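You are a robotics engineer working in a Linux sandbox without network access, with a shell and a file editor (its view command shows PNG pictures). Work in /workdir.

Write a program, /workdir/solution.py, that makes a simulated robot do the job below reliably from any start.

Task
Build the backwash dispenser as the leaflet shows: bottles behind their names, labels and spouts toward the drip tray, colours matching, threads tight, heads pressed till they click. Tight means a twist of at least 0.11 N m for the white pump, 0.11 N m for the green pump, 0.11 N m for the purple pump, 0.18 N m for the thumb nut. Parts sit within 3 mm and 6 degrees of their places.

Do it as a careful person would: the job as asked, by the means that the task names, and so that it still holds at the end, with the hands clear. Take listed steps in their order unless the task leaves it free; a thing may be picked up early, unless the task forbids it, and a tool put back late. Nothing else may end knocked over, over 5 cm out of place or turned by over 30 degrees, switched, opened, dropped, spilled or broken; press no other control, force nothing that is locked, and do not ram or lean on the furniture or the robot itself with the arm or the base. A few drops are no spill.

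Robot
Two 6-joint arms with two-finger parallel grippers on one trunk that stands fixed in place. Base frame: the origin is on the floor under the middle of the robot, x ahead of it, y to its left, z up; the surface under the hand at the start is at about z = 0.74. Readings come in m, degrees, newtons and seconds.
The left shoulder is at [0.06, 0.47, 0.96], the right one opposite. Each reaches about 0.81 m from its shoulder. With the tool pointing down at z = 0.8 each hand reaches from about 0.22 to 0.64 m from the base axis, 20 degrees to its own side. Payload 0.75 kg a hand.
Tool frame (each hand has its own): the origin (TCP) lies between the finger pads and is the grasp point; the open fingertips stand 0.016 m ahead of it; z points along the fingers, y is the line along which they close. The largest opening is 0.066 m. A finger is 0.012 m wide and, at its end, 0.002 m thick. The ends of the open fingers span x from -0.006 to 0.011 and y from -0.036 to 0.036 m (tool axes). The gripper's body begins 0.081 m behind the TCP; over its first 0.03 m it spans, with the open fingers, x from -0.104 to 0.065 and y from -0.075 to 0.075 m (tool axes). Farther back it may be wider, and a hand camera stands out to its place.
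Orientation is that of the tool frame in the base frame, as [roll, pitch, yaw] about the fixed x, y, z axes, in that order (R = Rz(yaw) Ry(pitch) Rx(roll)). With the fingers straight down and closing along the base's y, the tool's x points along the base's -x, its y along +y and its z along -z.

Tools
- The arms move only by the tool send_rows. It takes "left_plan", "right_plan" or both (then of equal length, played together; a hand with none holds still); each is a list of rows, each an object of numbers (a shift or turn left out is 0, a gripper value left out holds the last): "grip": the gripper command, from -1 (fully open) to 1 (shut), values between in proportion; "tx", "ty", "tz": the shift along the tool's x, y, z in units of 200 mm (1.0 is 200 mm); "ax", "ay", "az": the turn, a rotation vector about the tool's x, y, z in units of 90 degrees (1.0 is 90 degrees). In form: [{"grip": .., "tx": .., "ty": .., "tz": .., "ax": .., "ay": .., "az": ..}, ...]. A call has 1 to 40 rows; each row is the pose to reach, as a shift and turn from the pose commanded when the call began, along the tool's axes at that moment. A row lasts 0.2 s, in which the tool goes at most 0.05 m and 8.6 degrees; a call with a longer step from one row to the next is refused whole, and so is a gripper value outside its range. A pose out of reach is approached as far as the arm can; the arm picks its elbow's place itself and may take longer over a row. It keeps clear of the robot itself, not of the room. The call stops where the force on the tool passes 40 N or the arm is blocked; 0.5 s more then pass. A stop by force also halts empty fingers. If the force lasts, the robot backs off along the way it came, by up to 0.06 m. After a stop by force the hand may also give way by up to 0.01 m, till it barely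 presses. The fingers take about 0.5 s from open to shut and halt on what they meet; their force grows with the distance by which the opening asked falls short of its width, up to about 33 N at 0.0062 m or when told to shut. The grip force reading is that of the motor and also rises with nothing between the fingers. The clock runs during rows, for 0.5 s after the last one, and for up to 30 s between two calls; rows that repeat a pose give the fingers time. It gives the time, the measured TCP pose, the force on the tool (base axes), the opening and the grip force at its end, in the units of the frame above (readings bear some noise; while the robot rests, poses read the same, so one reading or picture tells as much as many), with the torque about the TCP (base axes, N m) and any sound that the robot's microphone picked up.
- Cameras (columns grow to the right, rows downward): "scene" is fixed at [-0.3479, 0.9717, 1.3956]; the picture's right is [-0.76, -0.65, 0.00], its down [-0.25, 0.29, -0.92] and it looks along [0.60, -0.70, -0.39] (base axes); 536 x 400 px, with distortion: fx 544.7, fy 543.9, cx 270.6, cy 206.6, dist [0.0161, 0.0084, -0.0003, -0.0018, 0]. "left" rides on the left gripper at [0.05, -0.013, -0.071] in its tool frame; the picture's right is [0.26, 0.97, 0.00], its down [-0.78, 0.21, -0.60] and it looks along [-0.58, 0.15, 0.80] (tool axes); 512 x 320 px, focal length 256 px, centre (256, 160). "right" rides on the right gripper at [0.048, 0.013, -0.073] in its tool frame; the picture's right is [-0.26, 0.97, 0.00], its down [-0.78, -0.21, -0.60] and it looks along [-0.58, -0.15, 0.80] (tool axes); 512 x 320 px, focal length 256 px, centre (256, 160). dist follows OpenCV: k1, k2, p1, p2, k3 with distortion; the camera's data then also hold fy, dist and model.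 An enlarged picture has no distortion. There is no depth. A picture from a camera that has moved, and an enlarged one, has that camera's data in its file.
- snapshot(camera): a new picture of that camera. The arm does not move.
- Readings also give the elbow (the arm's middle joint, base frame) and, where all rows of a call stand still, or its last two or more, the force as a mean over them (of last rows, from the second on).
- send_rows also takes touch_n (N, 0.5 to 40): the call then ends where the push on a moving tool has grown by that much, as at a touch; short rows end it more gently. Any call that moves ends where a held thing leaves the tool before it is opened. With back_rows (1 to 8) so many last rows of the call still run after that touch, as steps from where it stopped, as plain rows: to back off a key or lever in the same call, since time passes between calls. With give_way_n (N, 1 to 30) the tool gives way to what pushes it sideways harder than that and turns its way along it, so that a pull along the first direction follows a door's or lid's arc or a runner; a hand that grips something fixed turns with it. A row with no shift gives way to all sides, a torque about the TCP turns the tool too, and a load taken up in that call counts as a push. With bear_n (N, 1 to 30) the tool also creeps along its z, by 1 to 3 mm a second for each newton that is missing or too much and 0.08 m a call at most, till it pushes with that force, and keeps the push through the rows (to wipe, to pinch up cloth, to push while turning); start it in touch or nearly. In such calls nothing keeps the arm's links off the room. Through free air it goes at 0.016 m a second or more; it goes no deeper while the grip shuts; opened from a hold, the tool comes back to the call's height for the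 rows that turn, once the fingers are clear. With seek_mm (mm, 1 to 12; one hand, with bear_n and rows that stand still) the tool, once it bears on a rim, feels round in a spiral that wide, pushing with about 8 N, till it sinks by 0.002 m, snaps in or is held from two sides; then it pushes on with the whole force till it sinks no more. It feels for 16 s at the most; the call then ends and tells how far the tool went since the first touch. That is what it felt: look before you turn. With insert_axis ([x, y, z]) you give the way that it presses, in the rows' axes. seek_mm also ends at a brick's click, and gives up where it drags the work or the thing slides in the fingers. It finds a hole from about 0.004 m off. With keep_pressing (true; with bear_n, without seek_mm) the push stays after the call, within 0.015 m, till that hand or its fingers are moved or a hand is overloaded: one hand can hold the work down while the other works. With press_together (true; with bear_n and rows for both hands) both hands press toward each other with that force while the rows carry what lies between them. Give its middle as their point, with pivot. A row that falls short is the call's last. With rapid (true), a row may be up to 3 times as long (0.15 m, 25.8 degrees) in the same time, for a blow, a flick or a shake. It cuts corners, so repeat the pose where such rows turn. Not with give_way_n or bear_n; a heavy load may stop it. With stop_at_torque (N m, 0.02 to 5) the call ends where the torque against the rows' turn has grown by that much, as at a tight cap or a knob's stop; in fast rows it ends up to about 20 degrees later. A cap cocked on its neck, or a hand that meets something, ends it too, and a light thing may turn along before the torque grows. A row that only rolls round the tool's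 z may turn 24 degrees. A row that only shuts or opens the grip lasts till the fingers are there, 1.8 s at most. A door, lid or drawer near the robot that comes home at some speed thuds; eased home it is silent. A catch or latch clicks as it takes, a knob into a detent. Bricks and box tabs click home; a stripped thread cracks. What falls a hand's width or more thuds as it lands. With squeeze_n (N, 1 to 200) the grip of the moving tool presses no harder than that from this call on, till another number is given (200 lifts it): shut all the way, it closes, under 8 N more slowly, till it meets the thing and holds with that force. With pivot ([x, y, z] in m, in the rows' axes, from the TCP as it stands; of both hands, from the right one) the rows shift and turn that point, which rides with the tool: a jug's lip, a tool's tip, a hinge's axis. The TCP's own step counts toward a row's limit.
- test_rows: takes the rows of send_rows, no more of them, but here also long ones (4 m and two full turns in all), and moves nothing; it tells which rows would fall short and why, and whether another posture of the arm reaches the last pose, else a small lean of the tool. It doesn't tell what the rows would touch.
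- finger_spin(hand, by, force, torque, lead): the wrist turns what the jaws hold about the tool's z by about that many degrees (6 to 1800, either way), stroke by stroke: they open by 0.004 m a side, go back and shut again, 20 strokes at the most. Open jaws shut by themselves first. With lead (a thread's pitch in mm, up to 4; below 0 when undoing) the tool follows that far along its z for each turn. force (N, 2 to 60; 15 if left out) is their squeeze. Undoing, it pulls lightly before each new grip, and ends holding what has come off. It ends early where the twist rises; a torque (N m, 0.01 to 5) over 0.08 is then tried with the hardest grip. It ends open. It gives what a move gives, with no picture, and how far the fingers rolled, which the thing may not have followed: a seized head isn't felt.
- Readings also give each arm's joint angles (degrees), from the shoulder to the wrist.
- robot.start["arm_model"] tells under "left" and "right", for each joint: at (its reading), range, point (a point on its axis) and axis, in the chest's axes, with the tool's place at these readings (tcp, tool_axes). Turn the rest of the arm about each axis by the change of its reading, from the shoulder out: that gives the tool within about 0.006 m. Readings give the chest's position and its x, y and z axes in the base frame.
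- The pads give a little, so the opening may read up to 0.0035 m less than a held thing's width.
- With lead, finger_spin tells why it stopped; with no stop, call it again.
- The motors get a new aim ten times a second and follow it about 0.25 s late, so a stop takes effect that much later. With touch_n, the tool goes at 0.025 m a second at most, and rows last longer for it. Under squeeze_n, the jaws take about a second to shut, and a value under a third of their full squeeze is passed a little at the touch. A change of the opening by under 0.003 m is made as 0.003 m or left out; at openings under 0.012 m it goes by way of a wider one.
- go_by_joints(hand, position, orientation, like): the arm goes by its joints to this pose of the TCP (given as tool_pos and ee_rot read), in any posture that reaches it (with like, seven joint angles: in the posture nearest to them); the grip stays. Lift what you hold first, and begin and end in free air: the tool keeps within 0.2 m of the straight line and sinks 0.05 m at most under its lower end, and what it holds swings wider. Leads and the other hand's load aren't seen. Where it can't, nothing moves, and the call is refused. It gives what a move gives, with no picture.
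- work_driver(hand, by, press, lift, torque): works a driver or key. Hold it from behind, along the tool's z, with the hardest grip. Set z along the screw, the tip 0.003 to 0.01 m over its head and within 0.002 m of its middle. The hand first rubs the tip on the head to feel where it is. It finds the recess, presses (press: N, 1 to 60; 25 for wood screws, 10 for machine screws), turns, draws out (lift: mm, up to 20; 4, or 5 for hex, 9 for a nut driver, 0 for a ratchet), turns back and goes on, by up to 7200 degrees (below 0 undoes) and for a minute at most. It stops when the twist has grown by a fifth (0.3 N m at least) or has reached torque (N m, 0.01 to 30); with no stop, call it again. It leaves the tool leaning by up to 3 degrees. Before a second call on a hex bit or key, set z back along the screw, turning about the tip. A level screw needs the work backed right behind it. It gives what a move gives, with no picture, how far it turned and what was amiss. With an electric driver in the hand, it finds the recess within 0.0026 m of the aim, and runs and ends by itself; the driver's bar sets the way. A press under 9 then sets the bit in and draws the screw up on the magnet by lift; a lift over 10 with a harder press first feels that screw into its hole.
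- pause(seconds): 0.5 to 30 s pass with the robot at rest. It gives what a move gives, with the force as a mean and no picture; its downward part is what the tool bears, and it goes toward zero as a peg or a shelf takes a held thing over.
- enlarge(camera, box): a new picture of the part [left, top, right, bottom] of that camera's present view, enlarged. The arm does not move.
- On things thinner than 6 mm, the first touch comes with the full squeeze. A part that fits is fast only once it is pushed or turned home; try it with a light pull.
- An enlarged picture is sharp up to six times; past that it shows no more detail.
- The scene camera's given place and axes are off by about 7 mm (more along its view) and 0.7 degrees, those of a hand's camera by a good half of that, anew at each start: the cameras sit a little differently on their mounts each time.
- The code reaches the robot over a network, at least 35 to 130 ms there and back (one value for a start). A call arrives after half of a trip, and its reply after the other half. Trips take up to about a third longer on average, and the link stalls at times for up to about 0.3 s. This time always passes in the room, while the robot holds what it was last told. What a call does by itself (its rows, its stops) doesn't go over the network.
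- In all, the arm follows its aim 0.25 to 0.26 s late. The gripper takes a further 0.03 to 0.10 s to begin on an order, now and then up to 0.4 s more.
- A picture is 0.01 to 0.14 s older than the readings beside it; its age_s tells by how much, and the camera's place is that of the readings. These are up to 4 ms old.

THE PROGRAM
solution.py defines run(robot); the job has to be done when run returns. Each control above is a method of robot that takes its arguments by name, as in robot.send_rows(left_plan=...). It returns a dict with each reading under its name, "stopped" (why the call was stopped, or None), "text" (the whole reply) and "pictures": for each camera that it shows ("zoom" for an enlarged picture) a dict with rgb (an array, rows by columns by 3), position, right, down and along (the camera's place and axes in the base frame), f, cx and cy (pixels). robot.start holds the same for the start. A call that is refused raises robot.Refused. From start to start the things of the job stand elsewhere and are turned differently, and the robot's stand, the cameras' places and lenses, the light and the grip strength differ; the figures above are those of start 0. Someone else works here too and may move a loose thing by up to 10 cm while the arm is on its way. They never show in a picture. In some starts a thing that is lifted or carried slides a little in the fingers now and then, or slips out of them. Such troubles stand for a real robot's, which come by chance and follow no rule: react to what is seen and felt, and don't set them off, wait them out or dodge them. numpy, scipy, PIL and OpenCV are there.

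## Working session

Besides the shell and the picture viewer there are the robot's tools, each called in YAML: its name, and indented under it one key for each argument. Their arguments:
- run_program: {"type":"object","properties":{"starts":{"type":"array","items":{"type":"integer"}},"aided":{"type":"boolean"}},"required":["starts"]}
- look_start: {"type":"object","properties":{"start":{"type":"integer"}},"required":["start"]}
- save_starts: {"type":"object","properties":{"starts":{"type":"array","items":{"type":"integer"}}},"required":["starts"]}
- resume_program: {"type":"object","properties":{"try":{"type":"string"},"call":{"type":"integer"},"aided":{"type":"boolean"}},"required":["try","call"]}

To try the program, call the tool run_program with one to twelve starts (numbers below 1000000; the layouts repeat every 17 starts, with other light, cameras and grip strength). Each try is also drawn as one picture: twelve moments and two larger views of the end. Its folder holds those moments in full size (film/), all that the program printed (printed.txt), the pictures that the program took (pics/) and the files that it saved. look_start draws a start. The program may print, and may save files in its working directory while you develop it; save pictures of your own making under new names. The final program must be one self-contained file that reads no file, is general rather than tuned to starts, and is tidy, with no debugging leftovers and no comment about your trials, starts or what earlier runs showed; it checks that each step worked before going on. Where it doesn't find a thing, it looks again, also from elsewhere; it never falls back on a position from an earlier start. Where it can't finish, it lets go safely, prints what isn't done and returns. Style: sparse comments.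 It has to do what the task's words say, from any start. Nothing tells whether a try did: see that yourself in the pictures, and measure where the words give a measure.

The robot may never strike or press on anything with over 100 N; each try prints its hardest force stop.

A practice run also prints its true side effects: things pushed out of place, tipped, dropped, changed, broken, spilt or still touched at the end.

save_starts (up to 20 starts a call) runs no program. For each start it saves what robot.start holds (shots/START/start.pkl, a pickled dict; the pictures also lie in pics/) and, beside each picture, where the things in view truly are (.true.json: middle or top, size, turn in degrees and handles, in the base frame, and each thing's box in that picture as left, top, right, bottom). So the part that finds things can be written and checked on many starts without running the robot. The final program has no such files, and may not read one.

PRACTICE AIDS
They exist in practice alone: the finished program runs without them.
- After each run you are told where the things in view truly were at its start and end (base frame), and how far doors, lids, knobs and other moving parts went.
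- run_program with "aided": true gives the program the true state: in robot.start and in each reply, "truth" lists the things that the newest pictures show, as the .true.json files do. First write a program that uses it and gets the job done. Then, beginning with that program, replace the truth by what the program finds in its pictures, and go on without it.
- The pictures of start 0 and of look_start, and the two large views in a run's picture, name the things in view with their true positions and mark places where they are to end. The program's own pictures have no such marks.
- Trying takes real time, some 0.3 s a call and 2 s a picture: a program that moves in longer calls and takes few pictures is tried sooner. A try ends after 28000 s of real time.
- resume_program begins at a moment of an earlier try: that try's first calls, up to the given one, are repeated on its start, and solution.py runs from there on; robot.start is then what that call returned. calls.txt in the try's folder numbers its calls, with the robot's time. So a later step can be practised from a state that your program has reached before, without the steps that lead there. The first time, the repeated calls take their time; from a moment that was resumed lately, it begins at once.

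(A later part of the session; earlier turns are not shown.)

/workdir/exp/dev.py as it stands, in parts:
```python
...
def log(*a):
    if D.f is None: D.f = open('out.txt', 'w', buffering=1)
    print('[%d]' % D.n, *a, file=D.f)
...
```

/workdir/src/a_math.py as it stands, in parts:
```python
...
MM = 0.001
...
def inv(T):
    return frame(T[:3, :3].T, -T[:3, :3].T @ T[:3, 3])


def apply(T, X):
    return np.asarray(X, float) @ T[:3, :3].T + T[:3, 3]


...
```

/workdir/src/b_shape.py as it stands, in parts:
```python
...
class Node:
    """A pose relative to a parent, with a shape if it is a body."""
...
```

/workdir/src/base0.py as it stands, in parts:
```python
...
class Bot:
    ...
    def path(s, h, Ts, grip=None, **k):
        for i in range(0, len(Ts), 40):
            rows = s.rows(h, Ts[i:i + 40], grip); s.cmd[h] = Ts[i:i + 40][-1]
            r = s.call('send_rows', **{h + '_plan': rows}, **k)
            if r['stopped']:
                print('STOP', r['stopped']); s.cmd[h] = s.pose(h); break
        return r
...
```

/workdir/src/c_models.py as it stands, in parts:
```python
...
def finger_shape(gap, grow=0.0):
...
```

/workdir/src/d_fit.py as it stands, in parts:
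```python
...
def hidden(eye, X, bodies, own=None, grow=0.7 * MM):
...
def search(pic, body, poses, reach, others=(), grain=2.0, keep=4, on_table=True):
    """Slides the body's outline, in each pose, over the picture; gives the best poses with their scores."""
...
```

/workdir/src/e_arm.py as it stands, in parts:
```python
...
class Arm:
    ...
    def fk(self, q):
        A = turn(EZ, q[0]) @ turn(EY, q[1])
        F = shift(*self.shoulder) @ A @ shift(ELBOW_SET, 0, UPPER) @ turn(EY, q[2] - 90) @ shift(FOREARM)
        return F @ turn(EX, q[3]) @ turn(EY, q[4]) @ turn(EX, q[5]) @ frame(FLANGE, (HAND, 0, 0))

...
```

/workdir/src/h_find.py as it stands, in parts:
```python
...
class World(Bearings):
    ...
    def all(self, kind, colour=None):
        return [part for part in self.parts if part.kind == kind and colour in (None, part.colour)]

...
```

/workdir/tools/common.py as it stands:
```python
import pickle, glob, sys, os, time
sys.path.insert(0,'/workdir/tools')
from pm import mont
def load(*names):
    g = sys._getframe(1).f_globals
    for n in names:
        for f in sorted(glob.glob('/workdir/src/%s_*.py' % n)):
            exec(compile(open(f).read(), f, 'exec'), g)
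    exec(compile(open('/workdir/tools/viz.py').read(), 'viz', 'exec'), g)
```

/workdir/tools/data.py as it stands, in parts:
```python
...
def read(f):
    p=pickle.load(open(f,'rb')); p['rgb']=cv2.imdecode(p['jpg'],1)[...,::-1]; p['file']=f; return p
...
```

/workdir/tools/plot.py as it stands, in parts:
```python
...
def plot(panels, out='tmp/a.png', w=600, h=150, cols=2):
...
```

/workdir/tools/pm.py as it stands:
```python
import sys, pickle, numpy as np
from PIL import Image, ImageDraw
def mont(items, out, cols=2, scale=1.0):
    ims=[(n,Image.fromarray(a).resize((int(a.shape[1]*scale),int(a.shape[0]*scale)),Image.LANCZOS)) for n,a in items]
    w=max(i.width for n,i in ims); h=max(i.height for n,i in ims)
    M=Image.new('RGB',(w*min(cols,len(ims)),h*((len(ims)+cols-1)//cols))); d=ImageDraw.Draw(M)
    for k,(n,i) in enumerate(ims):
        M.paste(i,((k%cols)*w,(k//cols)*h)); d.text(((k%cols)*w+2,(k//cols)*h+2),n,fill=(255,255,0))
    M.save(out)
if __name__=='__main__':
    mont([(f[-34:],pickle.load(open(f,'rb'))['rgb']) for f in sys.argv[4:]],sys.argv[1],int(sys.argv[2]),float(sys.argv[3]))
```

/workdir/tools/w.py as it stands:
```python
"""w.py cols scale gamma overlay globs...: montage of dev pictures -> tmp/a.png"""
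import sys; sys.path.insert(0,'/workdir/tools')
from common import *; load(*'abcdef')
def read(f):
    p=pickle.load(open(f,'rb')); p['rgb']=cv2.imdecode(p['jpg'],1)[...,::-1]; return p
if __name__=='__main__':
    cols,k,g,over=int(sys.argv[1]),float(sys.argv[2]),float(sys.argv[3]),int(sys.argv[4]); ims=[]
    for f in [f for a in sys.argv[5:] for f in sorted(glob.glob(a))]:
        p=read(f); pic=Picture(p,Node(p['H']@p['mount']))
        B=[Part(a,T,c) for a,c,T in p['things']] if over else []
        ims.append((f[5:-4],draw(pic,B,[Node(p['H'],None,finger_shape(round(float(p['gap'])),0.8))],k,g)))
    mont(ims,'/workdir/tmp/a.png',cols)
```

run_program:
  starts: [34,35,36,37,38,39]
  aided: true

```text
start 34: the program ran to its end; ended at 457 s after 334 calls; force stops 0; side effects: none; picture: runs/018_start34/film.png
truly, at the start (base frame, m): shampoo refill bottle middle [0.527, 0.346, 0.802], turned -87.0 degrees; conditioner refill bottle middle [0.449, 0.448, 0.802], turned 71.0 degrees; toner refill bottle middle [0.583, 0.26, 0.802], turned -82.0 degrees; locking bar middle [0.669, 0.354, 0.758], turned -84.0 degrees; drip tray middle [0.426, -0.145, 0.749], turned -87.0 degrees; drip grid middle [0.395, 0.218, 0.755], turned -103.0 degrees; white pump middle [0.452, -0.434, 0.755], turned 64.0 degrees; white pump head middle [0.572, -0.353, 0.749], turned -44.0 degrees; green pump middle [0.472, -0.069, 0.759], turned 120.0 degrees; green pump head middle [0.665, -0.503, 0.749], turned -13.0 degrees; purple pump middle [0.394, -0.481, 0.755], turned 49.0 degrees; purple pump head middle [0.556, -0.277, 0.749], turned -96.0 degrees; thumb nut middle [0.386, -0.377, 0.748], turned -159.0 degrees; thumb nut middle [0.442, -0.318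, 0.748], turned -112.0 degrees; pump holder middle [0.664, -0.303, 0.796], turned -87.0 degrees; large hot roller middle [0.447, 0.927, 0.758], turned -87.0 degrees
truly, at the end (base frame, m): shampoo refill bottle middle [0.527, 0.346, 0.802], turned -87.0 degrees; conditioner refill bottle middle [0.449, 0.448, 0.802], turned 71.0 degrees; toner refill bottle middle [0.583, 0.26, 0.802], turned -82.0 degrees; locking bar middle [0.669, 0.354, 0.758], turned -84.0 degrees; drip tray middle [0.426, -0.145, 0.749], turned -87.0 degrees; drip grid middle [0.395, 0.218, 0.755], turned -103.0 degrees; white pump middle [0.452, -0.434, 0.755], turned 64.0 degrees; white pump head middle [0.572, -0.353, 0.749], turned -44.0 degrees; green pump middle [0.472, -0.069, 0.759], turned 120.0 degrees; green pump head middle [0.665, -0.503, 0.749], turned -13.0 degrees; purple pump middle [0.394, -0.481, 0.755], turned 49.0 degrees; purple pump head middle [0.556, -0.277, 0.749], turned -96.0 degrees; thumb nut middle [0.386, -0.377, 0.748], turned -159.0 degrees; thumb nut middle [0.442, -0.318, 0.748], turned -112.0 degrees; dispenser stand middle [0.593, -0.007, 0.804], turned -87.0 degrees; leaflet middle [0.856, 0.086, 0.873], turned -87.0 degrees

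start 35: the program ran to its end; ended at 374 s after 275 calls; force stops 0; side effects: none; picture: runs/018_start35/film.png
truly, at the start (base frame, m): shampoo refill bottle middle [0.517, 0.447, 0.802], turned -103.0 degrees; conditioner refill bottle middle [0.425, 0.418, 0.802], turned -135.0 degrees; toner refill bottle middle [0.468, 0.329, 0.802], turned -51.0 degrees; locking bar middle [0.606, 0.432, 0.758], turned -86.0 degrees; drip tray middle [0.444, -0.038, 0.749], turned -86.0 degrees; drip grid middle [0.394, 0.212, 0.755], turned -84.0 degrees; white pump middle [0.421, -0.257, 0.752], turned -41.0 degrees; white pump head middle [0.587, -0.234, 0.749], turned -75.0 degrees; green pump middle [0.442, 0.061, 0.761], turned -6.0 degrees; green pump head middle [0.568, -0.397, 0.749], turned 81.0 degrees; purple pump middle [0.742, -0.227, 0.759], turned -81.0 degrees; purple pump head middle [0.596, -0.179, 0.749], turned -99.0 degrees; thumb nut middle [0.469, -0.178, 0.748], turned 158.0 degrees; thumb nut middle [0.47, -0.368, 0.748], turned -144.0 degrees; dispenser stand middle [0.588, 0.102, 0.804], turned -88.0 degrees
truly, at the end (base frame, m): shampoo refill bottle middle [0.517, 0.447, 0.802], turned -103.0 degrees; conditioner refill bottle middle [0.425, 0.418, 0.802], turned -135.0 degrees; toner refill bottle middle [0.468, 0.329, 0.802], turned -51.0 degrees; locking bar middle [0.606, 0.432, 0.758], turned -86.0 degrees; drip tray middle [0.444, -0.038, 0.749], turned -86.0 degrees; drip grid middle [0.394, 0.212, 0.755], turned -84.0 degrees; white pump middle [0.421, -0.257, 0.752], turned -41.0 degrees; white pump head middle [0.587, -0.234, 0.749], turned -75.0 degrees; green pump middle [0.442, 0.061, 0.761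], turned -6.0 degrees; green pump head middle [0.568, -0.397, 0.749], turned 81.0 degrees; purple pump middle [0.742, -0.227, 0.759], turned -81.0 degrees; purple pump head middle [0.596, -0.179, 0.749], turned -99.0 degrees; thumb nut middle [0.469, -0.178, 0.748], turned 158.0 degrees; thumb nut middle [0.47, -0.368, 0.748], turned -144.0 degrees; dispenser stand middle [0.588, 0.102, 0.804], turned -88.0 degrees; pump holder middle [0.702, -0.184, 0.796], turned -86.0 degrees

start 36: the program ran to its end; ended at 358 s after 262 calls; force stops 0; side effects: none; picture: runs/018_start36/film.png
truly, at the start (base frame, m): shampoo refill bottle middle [0.517, 0.334, 0.802], turned -85.0 degrees; conditioner refill bottle middle [0.525, 0.501, 0.802], turned -10.0 degrees; toner refill bottle middle [0.532, 0.232, 0.802], turned -130.0 degrees; locking bar middle [0.648, 0.342, 0.758], turned -93.0 degrees; drip tray middle [0.433, -0.097, 0.749], turned 82.0 degrees; drip grid middle [0.371, 0.336, 0.755], turned 88.0 degrees; white pump middle [0.41, -0.349, 0.752], turned 175.0 degrees; white pump head middle [0.497, -0.28, 0.749], turned -78.0 degrees; green pump middle [0.383, -0.25, 0.752], turned 148.0 degrees; green pump head middle [0.495, -0.416, 0.749], turned 27.0 degrees; purple pump middle [0.645, -0.273, 0.756], turned -93.0 degrees; purple pump head middle [0.533, -0.194, 0.749], turned 54.0 degrees; thumb nut middle [0.358, -0.361, 0.748], turned 86.0 degrees; thumb nut middle [0.345, -0.423, 0.748], turned 5.0 degrees; dispenser stand middle [0.574, 0.021, 0.804], turned -93.0 degrees; pump holder middle [0.613, -0.282, 0.796], turned -93.0 degrees
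truly, at the end (base frame, m): shampoo refill bottle middle [0.517, 0.334, 0.802], turned -85.0 degrees; conditioner refill bottle middle [0.525, 0.501, 0.802], turned -10.0 degrees; toner refill bottle middle [0.532, 0.232, 0.802], turned -130.0 degrees; locking bar middle [0.648, 0.342, 0.758], turned -93.0 degrees; drip tray middle [0.433, -0.097, 0.749], turned 82.0 degrees; drip grid middle [0.371, 0.336, 0.755], turned 88.0 degrees; white pump middle [0.41, -0.349, 0.752], turned 175.0 degrees; white pump head middle [0.497, -0.28, 0.749], turned -78.0 degrees; green pump middle [0.383, -0.25, 0.752], turned 148.0 degrees; green pump head middle [0.495, -0.416, 0.749], turned 27.0 degrees; purple pump middle [0.645, -0.273, 0.756], turned -93.0 degrees; purple pump head middle [0.533, -0.194, 0.749], turned 54.0 degrees; thumb nut middle [0.358, -0.361, 0.748], turned 86.0 degrees; thumb nut middle [0.345, -0.423, 0.748], turned 5.0 degrees; dispenser stand middle [0.574, 0.021, 0.804], turned -93.0 degrees; leaflet middle [0.838, 0.006, 0.873], turned -93.0 degrees

start 37: the program ran to its end; ended at 177 s after 111 calls; force stops 0; side effects: none; picture: runs/018_start37/film.png
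truly, at the start (base frame, m): shampoo refill bottle middle [0.472, 0.313, 0.802], turned -81.0 degrees; conditioner refill bottle middle [0.392, 0.344, 0.802], turned 121.0 degrees; toner refill bottle middle [0.409, 0.141, 0.802], turned -81.0 degrees; locking bar middle [0.576, 0.284, 0.758], turned -97.0 degrees; drip tray middle [0.391, -0.148, 0.749], turned -92.0 degrees; drip grid middle [0.285, -0.088, 0.755], turned 85.0 degrees; white pump middle [0.601, -0.5, 0.752], turned 1.0 degrees; white pump head middle [0.342, -0.294, 0.749], turned -98.0 degrees; green pump middle [0.339, -0.456, 0.752], turned -64.0 degrees; green pump head middle [0.465, -0.398, 0.749], turned -89.0 degrees; purple pump middle [0.276, -0.436, 0.755], turned 69.0 degrees; purple pump head middle [0.459, -0.288, 0.749], turned 60.0 degrees; thumb nut middle [0.269, -0.384, 0.748], turned -100.0 degrees; thumb nut middle [0.528, -0.492, 0.748], turned 112.0 degrees; pump holder middle [0.57, -0.333, 0.796], turned -93.0 degrees; dispenser stand middle [0.529, -0.031, 0.804], turned -93.0 degrees
truly, at the end (base frame, m): shampoo refill bottle middle [0.472, 0.313, 0.802], turned -81.0 degrees; conditioner refill bottle middle [0.392, 0.344, 0.802], turned 121.0 degrees; toner refill bottle middle [0.409, 0.141, 0.802], turned -81.0 degrees; locking bar middle [0.576, 0.284, 0.758], turned -97.0 degrees; drip tray middle [0.391, -0.148, 0.749], turned -92.0 degrees; drip grid middle [0.285, -0.088, 0.755], turned 85.0 degrees; white pump middle [0.601, -0.5, 0.752], turned 1.0 degrees; white pump head middle [0.342, -0.294, 0.749], turned -98.0 degrees; green pump middle [0.339, -0.456, 0.752], turned -64.0 degrees; green pump head middle [0.465, -0.398, 0.749], turned -89.0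 degrees; purple pump middle [0.276, -0.436, 0.755], turned 69.0 degrees; purple pump head middle [0.459, -0.288, 0.749], turned 60.0 degrees; thumb nut middle [0.269, -0.384, 0.748], turned -100.0 degrees; thumb nut middle [0.528, -0.492, 0.748], turned 112.0 degrees; pump holder middle [0.57, -0.333, 0.796], turned -93.0 degrees

start 38: the program ran to its end; ended at 211 s after 130 calls; force stops 0; side effects: none; picture: runs/018_start38/film.png
truly, at the start (base frame, m): shampoo refill bottle middle [0.488, 0.295, 0.802], turned -72.0 degrees; conditioner refill bottle middle [0.532, 0.426, 0.802], turned -13.0 degrees; toner refill bottle middle [0.492, 0.195, 0.802], turned -66.0 degrees; locking bar middle [0.621, 0.284, 0.758], turned -110.0 degrees; drip tray middle [0.356, -0.161, 0.749], turned -101.0 degrees; drip grid middle [0.384, 0.208, 0.755], turned -103.0 degrees; white pump middle [0.338, -0.335, 0.755], turned -57.0 degrees; white pump head middle [0.452, -0.354, 0.749], turned -101.0 degrees; green pump middle [0.613, -0.471, 0.752], turned 11.0 degrees; green pump head middle [0.428, -0.425, 0.749], turned -120.0 degrees; purple pump middle [0.648, -0.263, 0.755], turned -31.0 degrees; purple pump head middle [0.445, -0.246, 0.749], turned -105.0 degrees; thumb nut middle [0.685, -0.387, 0.748], turned -142.0 degrees; thumb nut middle [0.355, -0.508, 0.748], turned 88.0 degrees; pump holder middle [0.546, -0.321, 0.796], turned -101.0 degrees; dispenser stand middle [0.53, -0.026, 0.804], turned -96.0 degrees
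truly, at the end (base frame, m): shampoo refill bottle middle [0.488, 0.295, 0.802], turned -72.0 degrees; conditioner refill bottle middle [0.532, 0.426, 0.802], turned -13.0 degrees; toner refill bottle middle [0.492, 0.195, 0.802], turned -66.0 degrees; locking bar middle [0.621, 0.284, 0.758], turned -110.0 degrees; drip tray middle [0.356, -0.161, 0.749], turned -101.0 degrees; drip grid middle [0.384, 0.208, 0.755], turned -103.0 degrees; white pump middle [0.338, -0.335, 0.755], turned -57.0 degrees; white pump head middle [0.452, -0.354, 0.749], turned -101.0 degrees; green pump middle [0.613, -0.471, 0.752], turned 11.0 degrees; green pump head middle [0.428, -0.425, 0.749], turned -120.0 degrees; purple pump head middle [0.445, -0.246, 0.749], turned -105.0 degrees; thumb nut middle [0.685, -0.387, 0.748], turned -142.0 degrees; thumb nut middle [0.355, -0.508, 0.748], turned 88.0 degrees; bar rest middle [0.621, 0.284, 0.747], turned -110.0 degrees; dispenser stand middle [0.53, -0.026, 0.804], turned -96.0 degrees; pump holder middle [0.546, -0.321, 0.796], turned -101.0 degrees

start 39: the program ran to its end; ended at 165 s after 114 calls; force stops 0; side effects: none; picture: runs/018_start39/film.png
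truly, at the start (base frame, m): shampoo refill bottle middle [0.489, 0.361, 0.802], turned -104.0 degrees; conditioner refill bottle middle [0.412, 0.49, 0.802], turned -46.0 degrees; toner refill bottle middle [0.504, 0.281, 0.802], turned -77.0 degrees; locking bar middle [0.627, 0.368, 0.758], turned -90.0 degrees; drip tray middle [0.339, -0.11, 0.749], turned -80.0 degrees; drip grid middle [0.346, 0.184, 0.755], turned -99.0 degrees; white pump middle [0.656, -0.515, 0.755], turned -65.0 degrees; white pump head middle [0.414, -0.29, 0.749], turned -56.0 degrees; green pump middle [0.645, 0.09, 0.755], turned 112.0 degrees; green pump head middle [0.485, -0.429, 0.749], turned 4.0 degrees; purple pump middle [0.408, -0.001, 0.755], turned 93.0 degrees; purple pump head middle [0.553, -0.152, 0.749], turned -85.0 degrees; thumb nut middle [0.42, -0.209, 0.748], turned -56.0 degrees; thumb nut middle [0.364, -0.398, 0.748], turned 87.0 degrees; dispenser stand middle [0.537, 0.038, 0.804], turned -88.0 degrees; pump holder middle [0.627, -0.303, 0.796], turned -83.0 degrees
truly, at the end (base frame, m): shampoo refill bottle middle [0.489, 0.361, 0.802], turned -104.0 degrees; conditioner refill bottle middle [0.412, 0.49, 0.802], turned -46.0 degrees; toner refill bottle middle [0.504, 0.281, 0.802], turned -77.0 degrees; locking bar middle [0.627, 0.368, 0.758], turned -90.0 degrees; drip tray middle [0.339, -0.11, 0.749], turned -80.0 degrees; drip grid middle [0.346, 0.184, 0.755], turned -99.0 degrees; white pump middle [0.656, -0.515, 0.755], turned -65.0 degrees; white pump head middle [0.414, -0.29, 0.749], turned -56.0 degrees; green pump middle [0.645, 0.09, 0.755], turned 112.0 degrees; green pump head middle [0.485, -0.429, 0.749], turned 4.0 degrees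; purple pump middle [0.408, -0.001, 0.755], turned 93.0 degrees; purple pump head middle [0.553, -0.152, 0.749], turned -85.0 degrees; thumb nut middle [0.42, -0.209, 0.748], turned -56.0 degrees; thumb nut middle [0.364, -0.398, 0.748], turned 87.0 degrees; dispenser stand middle [0.537, 0.038, 0.804], turned -88.0 degrees; leaflet middle [0.821, 0.035, 0.873], turned -92.0 degrees
```

```bash
cd /workdir && for n in 34 35 36 37 38 39; do cp runs/018_start$n/state*.pkl states/$n.pkl; echo "== $n"; grep -E "^\[[0-9]+\]     |Trace|Error|end:" runs/018_start$n/out.txt | sed 's/^\[[0-9]*\] *//; s/  */ /g' | tr '\n' ';'; echo; done; cat > tmp/n6.py <<'E'
import pickle,sys,re,numpy as np; sys.path.insert(0,'tools'); from plot import plot
np.set_printoptions(precision=3,suppress=True,linewidth=200)
P=[]
for n in (34,35,36):
    L=pickle.load(open('runs/018_start%d/log.pkl'%n,'rb'))['calls']; t=open('runs/018_start%d/out.txt'%n).read()
    a,b,c=[int(re.search(r'\[(\d+)\] %s\b'%k,t).group(1)) for k in 'ABC']; arm=['left','right'][n%2]
    C=np.array([l['cmd'][arm][-1] for l in L[a:]]); Q=np.array([l['q'][arm] for l in L[a:]])
    print(n,Q[0]); d=(C-Q)[c-a:]; print('dither1',d[:15].mean(0),d[:15].std(0)); print('dither2',d[15:].mean(0),d[15:].std(0))
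    if n==34: P=[('q%d'%(j+1),[C[:,j]-np.median(C[:,j]-Q[:,j]),Q[:,j]]) for j in range(6)]
plot(P,w=900,h=260)
E
python tmp/n6.py
```

```text
== 34
stand [ 0.6 -1.1 1.1] yaw 0.5 ;leaflet [-1. 1.4 5.5] yaw 0.3 ;holder [ 2.8 -0.8 0.5] yaw 0.4 ;purple head [0.1 0. 0.5] yaw 0.8 ;green pump [ 2.5 -1.7 -0.4] yaw -3.4 ;white head [ 3.9 -2.2 0.5] yaw -0.1 ;white bottle [-0.4 0.8 -0. ] yaw 0.3 {0};purple bottle [ 0.6 -1.7 -0. ] yaw 1.8 {0};tray [-0.6 -3.1 -0. ] yaw 0.4 ;grid [-1.1 -4. -0. ] yaw -179.1 ;nut [-1.6 -3.4 0.2] yaw 22.0 ;green head [-1.6 -0.6 0.5] yaw 0.9 ;green bottle [ 1.2 0.5 -0. ] yaw -0.3 {0};white pump [-0.7 0.1 -0.3] yaw 90.8 ;purple pump [0.6 0.4 0.5] yaw 88.9 ;nut [ 0.7 -2.4 0.3] yaw 69.0 ;bar [0.5 0.3 0. ] yaw 0.5 ;rest [0.5 0.3 0. ] yaw 0.5 ;end: real 308 s, cpu 44 s, clock 456.7;
== 35
stand [ 2.1 -3.5 1.1] yaw 0.5 ;holder [ 1.3 -4.1 0.5] yaw 0.6 ;purple bottle [ 1.3 -1. 0. ] yaw 0.4 {0};nut [ 3.1 -4.4 0.2] yaw 112.0 ;purple head [ 2. -4.4 0.5] yaw 0.4 ;white head [ 1.8 -4. 0.5] yaw -0.3 ;white bottle [ 0.9 -0.4 0. ] yaw 0.5 {0};green head [ 1.3 -5. 0.5] yaw 0.1 ;green bottle [ 3.8 -1.2 0. ] yaw -0.6 {0};grid [ 6.1 -2.7 0.1] yaw -0.1 ;bar [ 4.9 -1. 0.1] yaw 0.1 ;nut [-1.3 -1.6 0.2] yaw 54.0 ;purple pump [-0.8 -3.7 -4.6] yaw 93.0 ;green pump [ 1.5 -1.9 1.2] yaw -179.7 ;white pump [ 3.4 -2.4 0.2] yaw 92.8 ;tray [ 7.9 -0.1 0. ] yaw 0.2 ;rest [ 4.9 -1. 0. ] yaw 0.1 ;end: real 243 s, cpu 26 s, clock 373.9;
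== 36
stand [-6. 2.4 1.1] yaw 0.2 ;leaflet [-5.3 6.3 5.8] yaw -0.2 ;holder [-4.7 1.1 0.5] yaw 0.3 ;purple bottle [-7.5 1.8 -0.1] yaw 1.1 {0};purple pump [-1.8 3. -2.2] yaw 24.1 ;purple head [-2.9 1.3 0.5] yaw 0.6 ;green pump [-4.1 1.6 -0.6] yaw 92.0 ;green head [-4.1 2.1 0.5] yaw 1.2 ;white head [-2.2 1.7 0.5] yaw 0.3 ;tray [-7.2 -0.2 0. ] yaw 0.7 ;nut [-3.5 1. 0.2] yaw -95.0 ;white pump [-4.4 3.2 -0. ] yaw 88.9 ;white bottle [-7.4 3.1 -0. ] yaw 0.1 {0};grid [-8.6 1.2 -0. ] yaw -179.8 ;bar [-9.4 2.4 -0.1] yaw -179.9 ;green bottle [-10.4 3.4 -0.1] yaw 0.8 {0};nut [-2.8 -0.1 0.3] yaw -176.0 ;rest [-9.4 2.4 0. ] yaw -179.9 ;end: real 231 s, cpu 26 s, clock 358.5;
== 37
stand [-2.6 -1.2 1.1] yaw -0.1 ;leaflet [12.2 -8.9 -8.7] yaw -0.9 ;holder [-5.7 -3.8 0.5] yaw 0.4 ;purple bottle [-3.5 0.7 0. ] yaw -1.0 {0};purple head [-1.9 -1.5 0.5] yaw 0.0 ;green head [-1.9 -1.3 0.5] yaw -0.5 ;white head [-2.1 -2. 0.5] yaw -0.2 ;green bottle [-4.1 2.1 -0. ] yaw -1.6 {0};white bottle [-2.6 -0.5 -0.1] yaw -0.8 {0};grid [-1.8 -2.6 0. ] yaw -0.2 ;bar [-1.9 -2.4 -0. ] yaw 179.8 ;nut [-4.9 -2.6 0.2] yaw 158.0 ;white pump [-4.8 -2.2 1.3] yaw 89.1 ;tray [-2.6 0.1 -0. ] yaw 179.9 ;purple pump [-4.6 -2.6 0.6] yaw 90.3 ;green pump [-5.3 -1.6 0.3] yaw 93.9 ;nut [-4.1 -1.2 0.2] yaw 10.0 ;rest [-1.9 -2.4 0. ] yaw 179.8 ;end: real 140 s, cpu 22 s, clock None;
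== 38
stand [-1.2 -1.2 1.1] yaw -0.4 ;leaflet [-0.4 -2. 3.3] yaw 0.7 ;holder [-3.5 0. 0.5] yaw -179.9 ;tray [-0.7 0.4 0.1] yaw 179.9 ;nut [-2.3 -3.2 0.2] yaw 52.0 ;purple pump [-0.7 -1.4 0.5] yaw -179.3 ;purple head [-0.2 -2.2 0.5] yaw -0.0 ;green head [ 0.3 -2.2 0.5] yaw 0.6 ;white pump [-2.1 -2.7 -0.6] yaw 91.1 ;white head [-0.2 -2.4 0.5] yaw 0.1 ;purple bottle [-1.7 -1.1 0. ] yaw -0.3 {0};white bottle [-1.4 -1.8 -0. ] yaw -0.1 {0};grid [-3. -0.9 0. ] yaw -179.9 ;nut [-2.3 -1.1 0.2] yaw -178.0 ;green pump [-2.4 -0.3 0.5] yaw 90.9 ;bar [-1.1 -1.1 -0. ] yaw -179.4 ;green bottle [-0.5 -1.8 -0. ] yaw 0.1 {0};rest [-1.1 -1.1 0. ] yaw -179.4 ;end: real 163 s, cpu 25 s, clock None;
== 39
stand [1.7 1.2 1.1] yaw 0.4 ;leaflet [ 1.3 -0.6 6.4] yaw 0.6 ;holder [ 1.8 -0.6 0.5] yaw 0.3 ;purple bottle [ 1.1 2.8 -0. ] yaw 0.8 {0};nut [2.7 0. 0.3] yaw -34.0 ;purple head [2.6 0.4 0.5] yaw -0.5 ;green pump [2.1 0.5 0.9] yaw 90.5 ;white head [3.6 0.6 0.5] yaw 0.2 ;purple pump [0.6 0.3 1.6] yaw 93.3 ;green head [4.9 2.3 0.5] yaw 0.3 ;white pump [4.8 3.3 0.6] yaw 171.9 ;grid [1.8 0.7 0. ] yaw -180.0 ;white bottle [ 0.9 -0.5 -0. ] yaw 0.2 {0};green bottle [-0.1 -0.2 -0. ] yaw -0.5 {0};nut [ 4.7 -0.4 0.3] yaw -177.0 ;bar [ 0.5 2. -0.1] yaw -0.8 ;tray [ 1.3 -0.5 0. ] yaw -0.0 ;rest [0.5 2. 0. ] yaw -0.8 ;end: real 135 s, cpu 24 s, clock None;
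34 [-39.725  43.464  58.85    1.923  32.654   2.759]
dither1 [-0.12  -0.901 -1.169 -1.238  0.128  0.153] [0.137 0.219 0.295 0.288 0.282 0.29 ]
dither2 [-0.044 -0.904 -1.026 -1.255  0.001  0.215] [0.069 0.208 0.231 0.212 0.207 0.237]
35 [43.676 60.871 17.521 -2.883 60.457  8.631]
dither1 [  2.291   8.273 -10.251  -0.334  -2.031   0.68 ] [0.135 0.846 1.158 0.22  0.539 0.18 ]
dither2 [  2.329   8.234 -10.279  -0.411  -2.022   0.763] [0.129 0.363 1.034 0.155 0.633 0.165]
36 [-36.537  33.816  74.113  -8.039  25.031   6.451]
dither1 [-0.168 -0.313 -0.977  0.937  0.459 -0.64 ] [0.16  0.212 0.127 0.151 0.184 0.234]
dither2 [-0.112 -0.126 -0.84   1.155  0.349 -0.803] [0.066 0.113 0.163 0.417 0.144 0.388]
```

View /workdir/tmp/a.png

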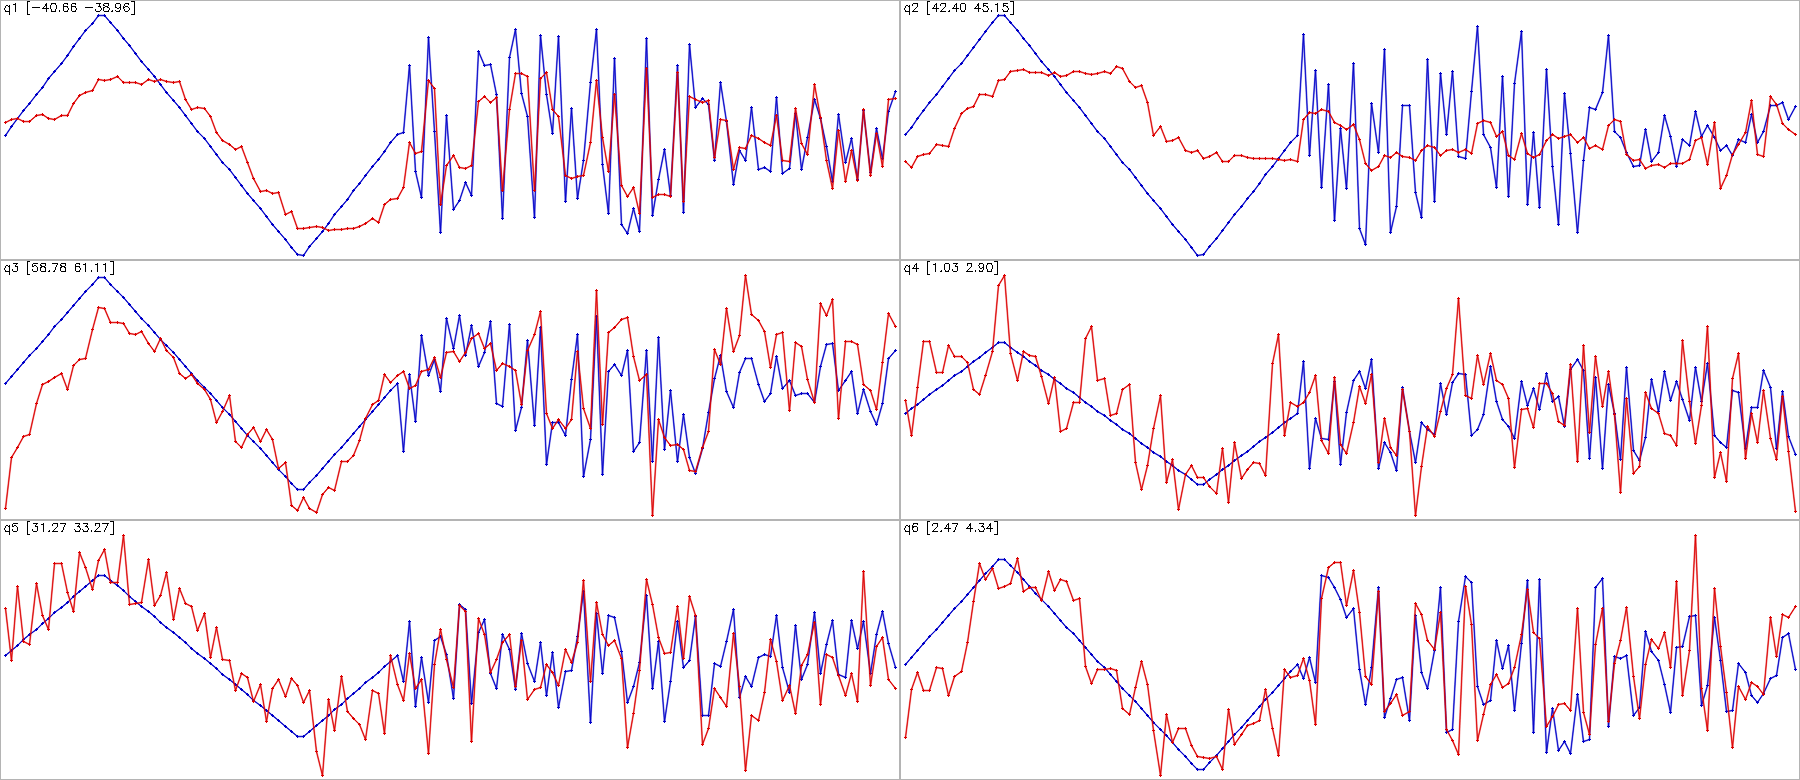

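```bash
cd /workdir && cat > tmp/n7.py <<'E'
import pickle,sys,re,numpy as np; sys.path.insert(0,'tools'); from plot import plot
from common import *; load(*'abcde')
np.set_printoptions(precision=2,suppress=True,linewidth=200)
P=[]
for n in (34,36):
    L=pickle.load(open('runs/018_start%d/log.pkl'%n,'rb'))['calls']; t=open('runs/018_start%d/out.txt'%n).read()
    a,b,c=[int(re.search(r'\[(\d+)\] %s\b'%k,t).group(1)) for k in 'ABC']; arm=['left','right'][n%2]
    A=Arm.__new__(Arm); A.shoulder=np.array([.06,.47,0])+L[a]['chest position']
    C=np.array([A.fk(l['cmd'][arm][-1])[:3,3] for l in L[a:b]])/MM; X=np.array([l[arm+'_tool_pos'] for l in L[a:b]])/MM
    P+=[('%d %s'%(n,'xyz'[j]),[C[:,j]-np.median(C[:,j]-X[:,j]),X[:,j]]) for j in range(3)]
    P+=[('F',list(np.array([l[arm+'_contact_force'] for l in L[a:b]]).T))]
    if n==34:
        for l in L[a:a+10]: print(l['clock'],l['q'][arm],l[arm+'_joint angles'],l[arm+'_tool_pos'],l[arm+'_ee_rot'])
        print(L[a+3]['text'][:900])
plot([P[i] for i in (0,4,1,5,2,6,3,7)],w=800,h=200)
E
python tmp/n7.py
```

```text
275.5 [-39.72  43.46  58.85   1.92  32.65   2.76] [39.7, 43.7, 0.0, 58.6, -1.8, 32.8, -2.9] [0.589, 0.0353, 0.931] [174.6, 44.8, 134.1]
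276.3 [-39.7   43.4   59.34   1.65  32.22   3.14] [39.7, 43.7, 0.0, 58.9, -1.6, 32.4, -3.3] [0.5883, 0.0355, 0.9291] [174.6, 44.8, 133.9]
277.2 [-39.7   43.53  59.44   2.03  32.84   3.27] [39.7, 43.8, 0.0, 59.1, -2.1, 33.0, -3.3] [0.5873, 0.0374, 0.9253] [174.1, 43.9, 133.4]
277.9 [-39.72  43.55  59.55   2.38  32.39   3.13] [39.7, 43.8, 0.0, 59.2, -2.3, 32.5, -3.3] [0.5881, 0.0372, 0.9254] [173.7, 44.2, 133.1]
278.8 [-39.72  43.56  59.57   2.38  32.36   3.13] [39.7, 43.8, 0.0, 59.3, -2.3, 32.4, -3.3] [0.5881, 0.0372, 0.9252] [173.7, 44.2, 133.1]
279.7 [-39.67  43.67  59.87   2.15  32.86   3.31] [39.7, 43.9, 0.0, 59.6, -2.2, 32.9, -3.3] [0.5863, 0.0389, 0.9204] [174.0, 43.3, 133.3]
280.7 [-39.67  43.65  60.05   2.14  32.6    3.3 ] [39.7, 43.9, 0.0, 59.7, -2.2, 32.8, -3.3] [0.5863, 0.0389, 0.9199] [174.0, 43.4, 133.3]
281.5 [-39.7   43.64  60.07   2.35  32.48   3.09] [39.7, 43.9, 0.0, 59.7, -2.2, 32.7, -3.3] [0.5865, 0.0388, 0.9201] [173.9, 43.5, 133.3]
282.3 [-39.7   43.85  60.12   2.27  33.03   3.24] [39.7, 44.1, 0.0, 59.8, -2.3, 33.2, -3.3] [0.5851, 0.0398, 0.916] [174.0, 42.7, 133.3]
283.1 [-39.68  44.01  60.15   2.27  33.03   3.27] [39.7, 44.3, 0.0, 59.8, -2.3, 33.2, -3.3] [0.5851, 0.0402, 0.9138] [174.0, 42.5, 133.3]
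clock: 277.9
left_tool_pos: [0.5881, 0.0372, 0.9254]
left_ee_rot: [173.7, 44.2, 133.1]
left_contact_force: [-0.3, 1.1, 0.0]
left_wrist_torque: [-0.07, -0.04, -0.02]
left_finger_gap: 0.066
left_grasp_force: 0.1
left_joint angles: [39.7, 43.8, 0.0, 59.2, -2.3, 32.5, -3.3]
left_elbow: [0.2531, 0.31, 1.135]
right_tool_pos: [0.2996, -0.3948, 1.1201]
right_ee_rot: [-179.7, 11.0, -162.8]
right_contact_force: [0.0, -0.9, -2.0]
right_wrist_torque: [-0.02, -0.05, 0.06]
right_finger_gap: 0.066
right_grasp_force: 0.2
right_joint angles: [17.8, -26.5, 0.0, 104.7, -0.4, 90.8, 0.5]
right_elbow: [-0.0169, -0.4948, 1.255]
left joints allow a turn about the tool's z of: [170.0, -180.0]
chest position: [0.0002, -0.0, 0.9598]
chest axes: [[1.0, 0.0, 0.0], [0.0, 1.0, 0.0], [0.0, 0.0, 1.0]]
```

View /workdir/tmp/a.png

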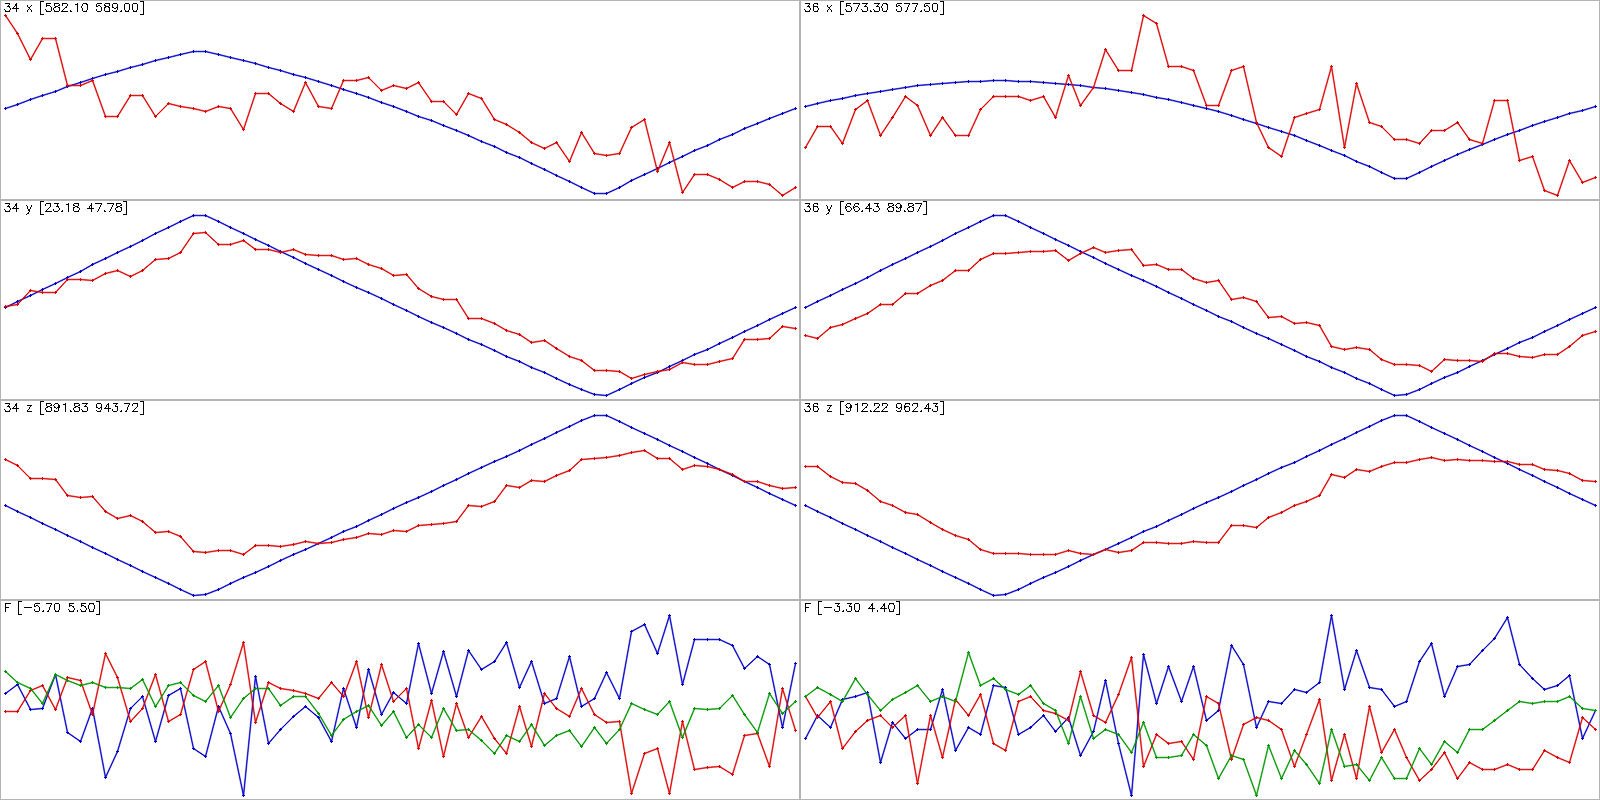

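```bash
cd /workdir; cat > tools/best.py <<'E'
"""best.py kind n gamma [glob]: the closest views of a kind of thing"""
import sys; sys.path.insert(0,'/workdir/tools')
from w import *
kind,n,g=sys.argv[1],int(sys.argv[2]),float(sys.argv[3]); C=[]
for f in sorted(glob.glob(sys.argv[4] if len(sys.argv)>4 else 'runs/01[1-7]_*/p*z.pkl')):
    p=pickle.load(open(f,'rb')); K=inv(p['H']@p['mount'])
    for t in p['truth'] or []:
        if t['name'].endswith(kind):
            c=apply(K,t['centre']); u=c[:2]/c[2]*p['f']+(p['cx'],p['cy'])
            if c[2]>0 and ((u>60)&(u<(452,260))).all() and not hidden(inv(K)[:3,3],np.array([t['centre']]),[Node(p['H'],None,finger_shape(66,6.))]).any(): C.append((p['f']/c[2],f))
C.sort(reverse=True); seen=set(); ims=[]
for s,f in C:
    if f[:16] in seen or len(ims)>=n: continue
    seen.add(f[:16]); ims.append((f[5:-4],(255*(read(f)['rgb']/255.)**g).astype(np.uint8)))
mont(ims,'tmp/a.png',3)
E
python tools/best.py tray 6 0.45
```

```text
(no output)
```

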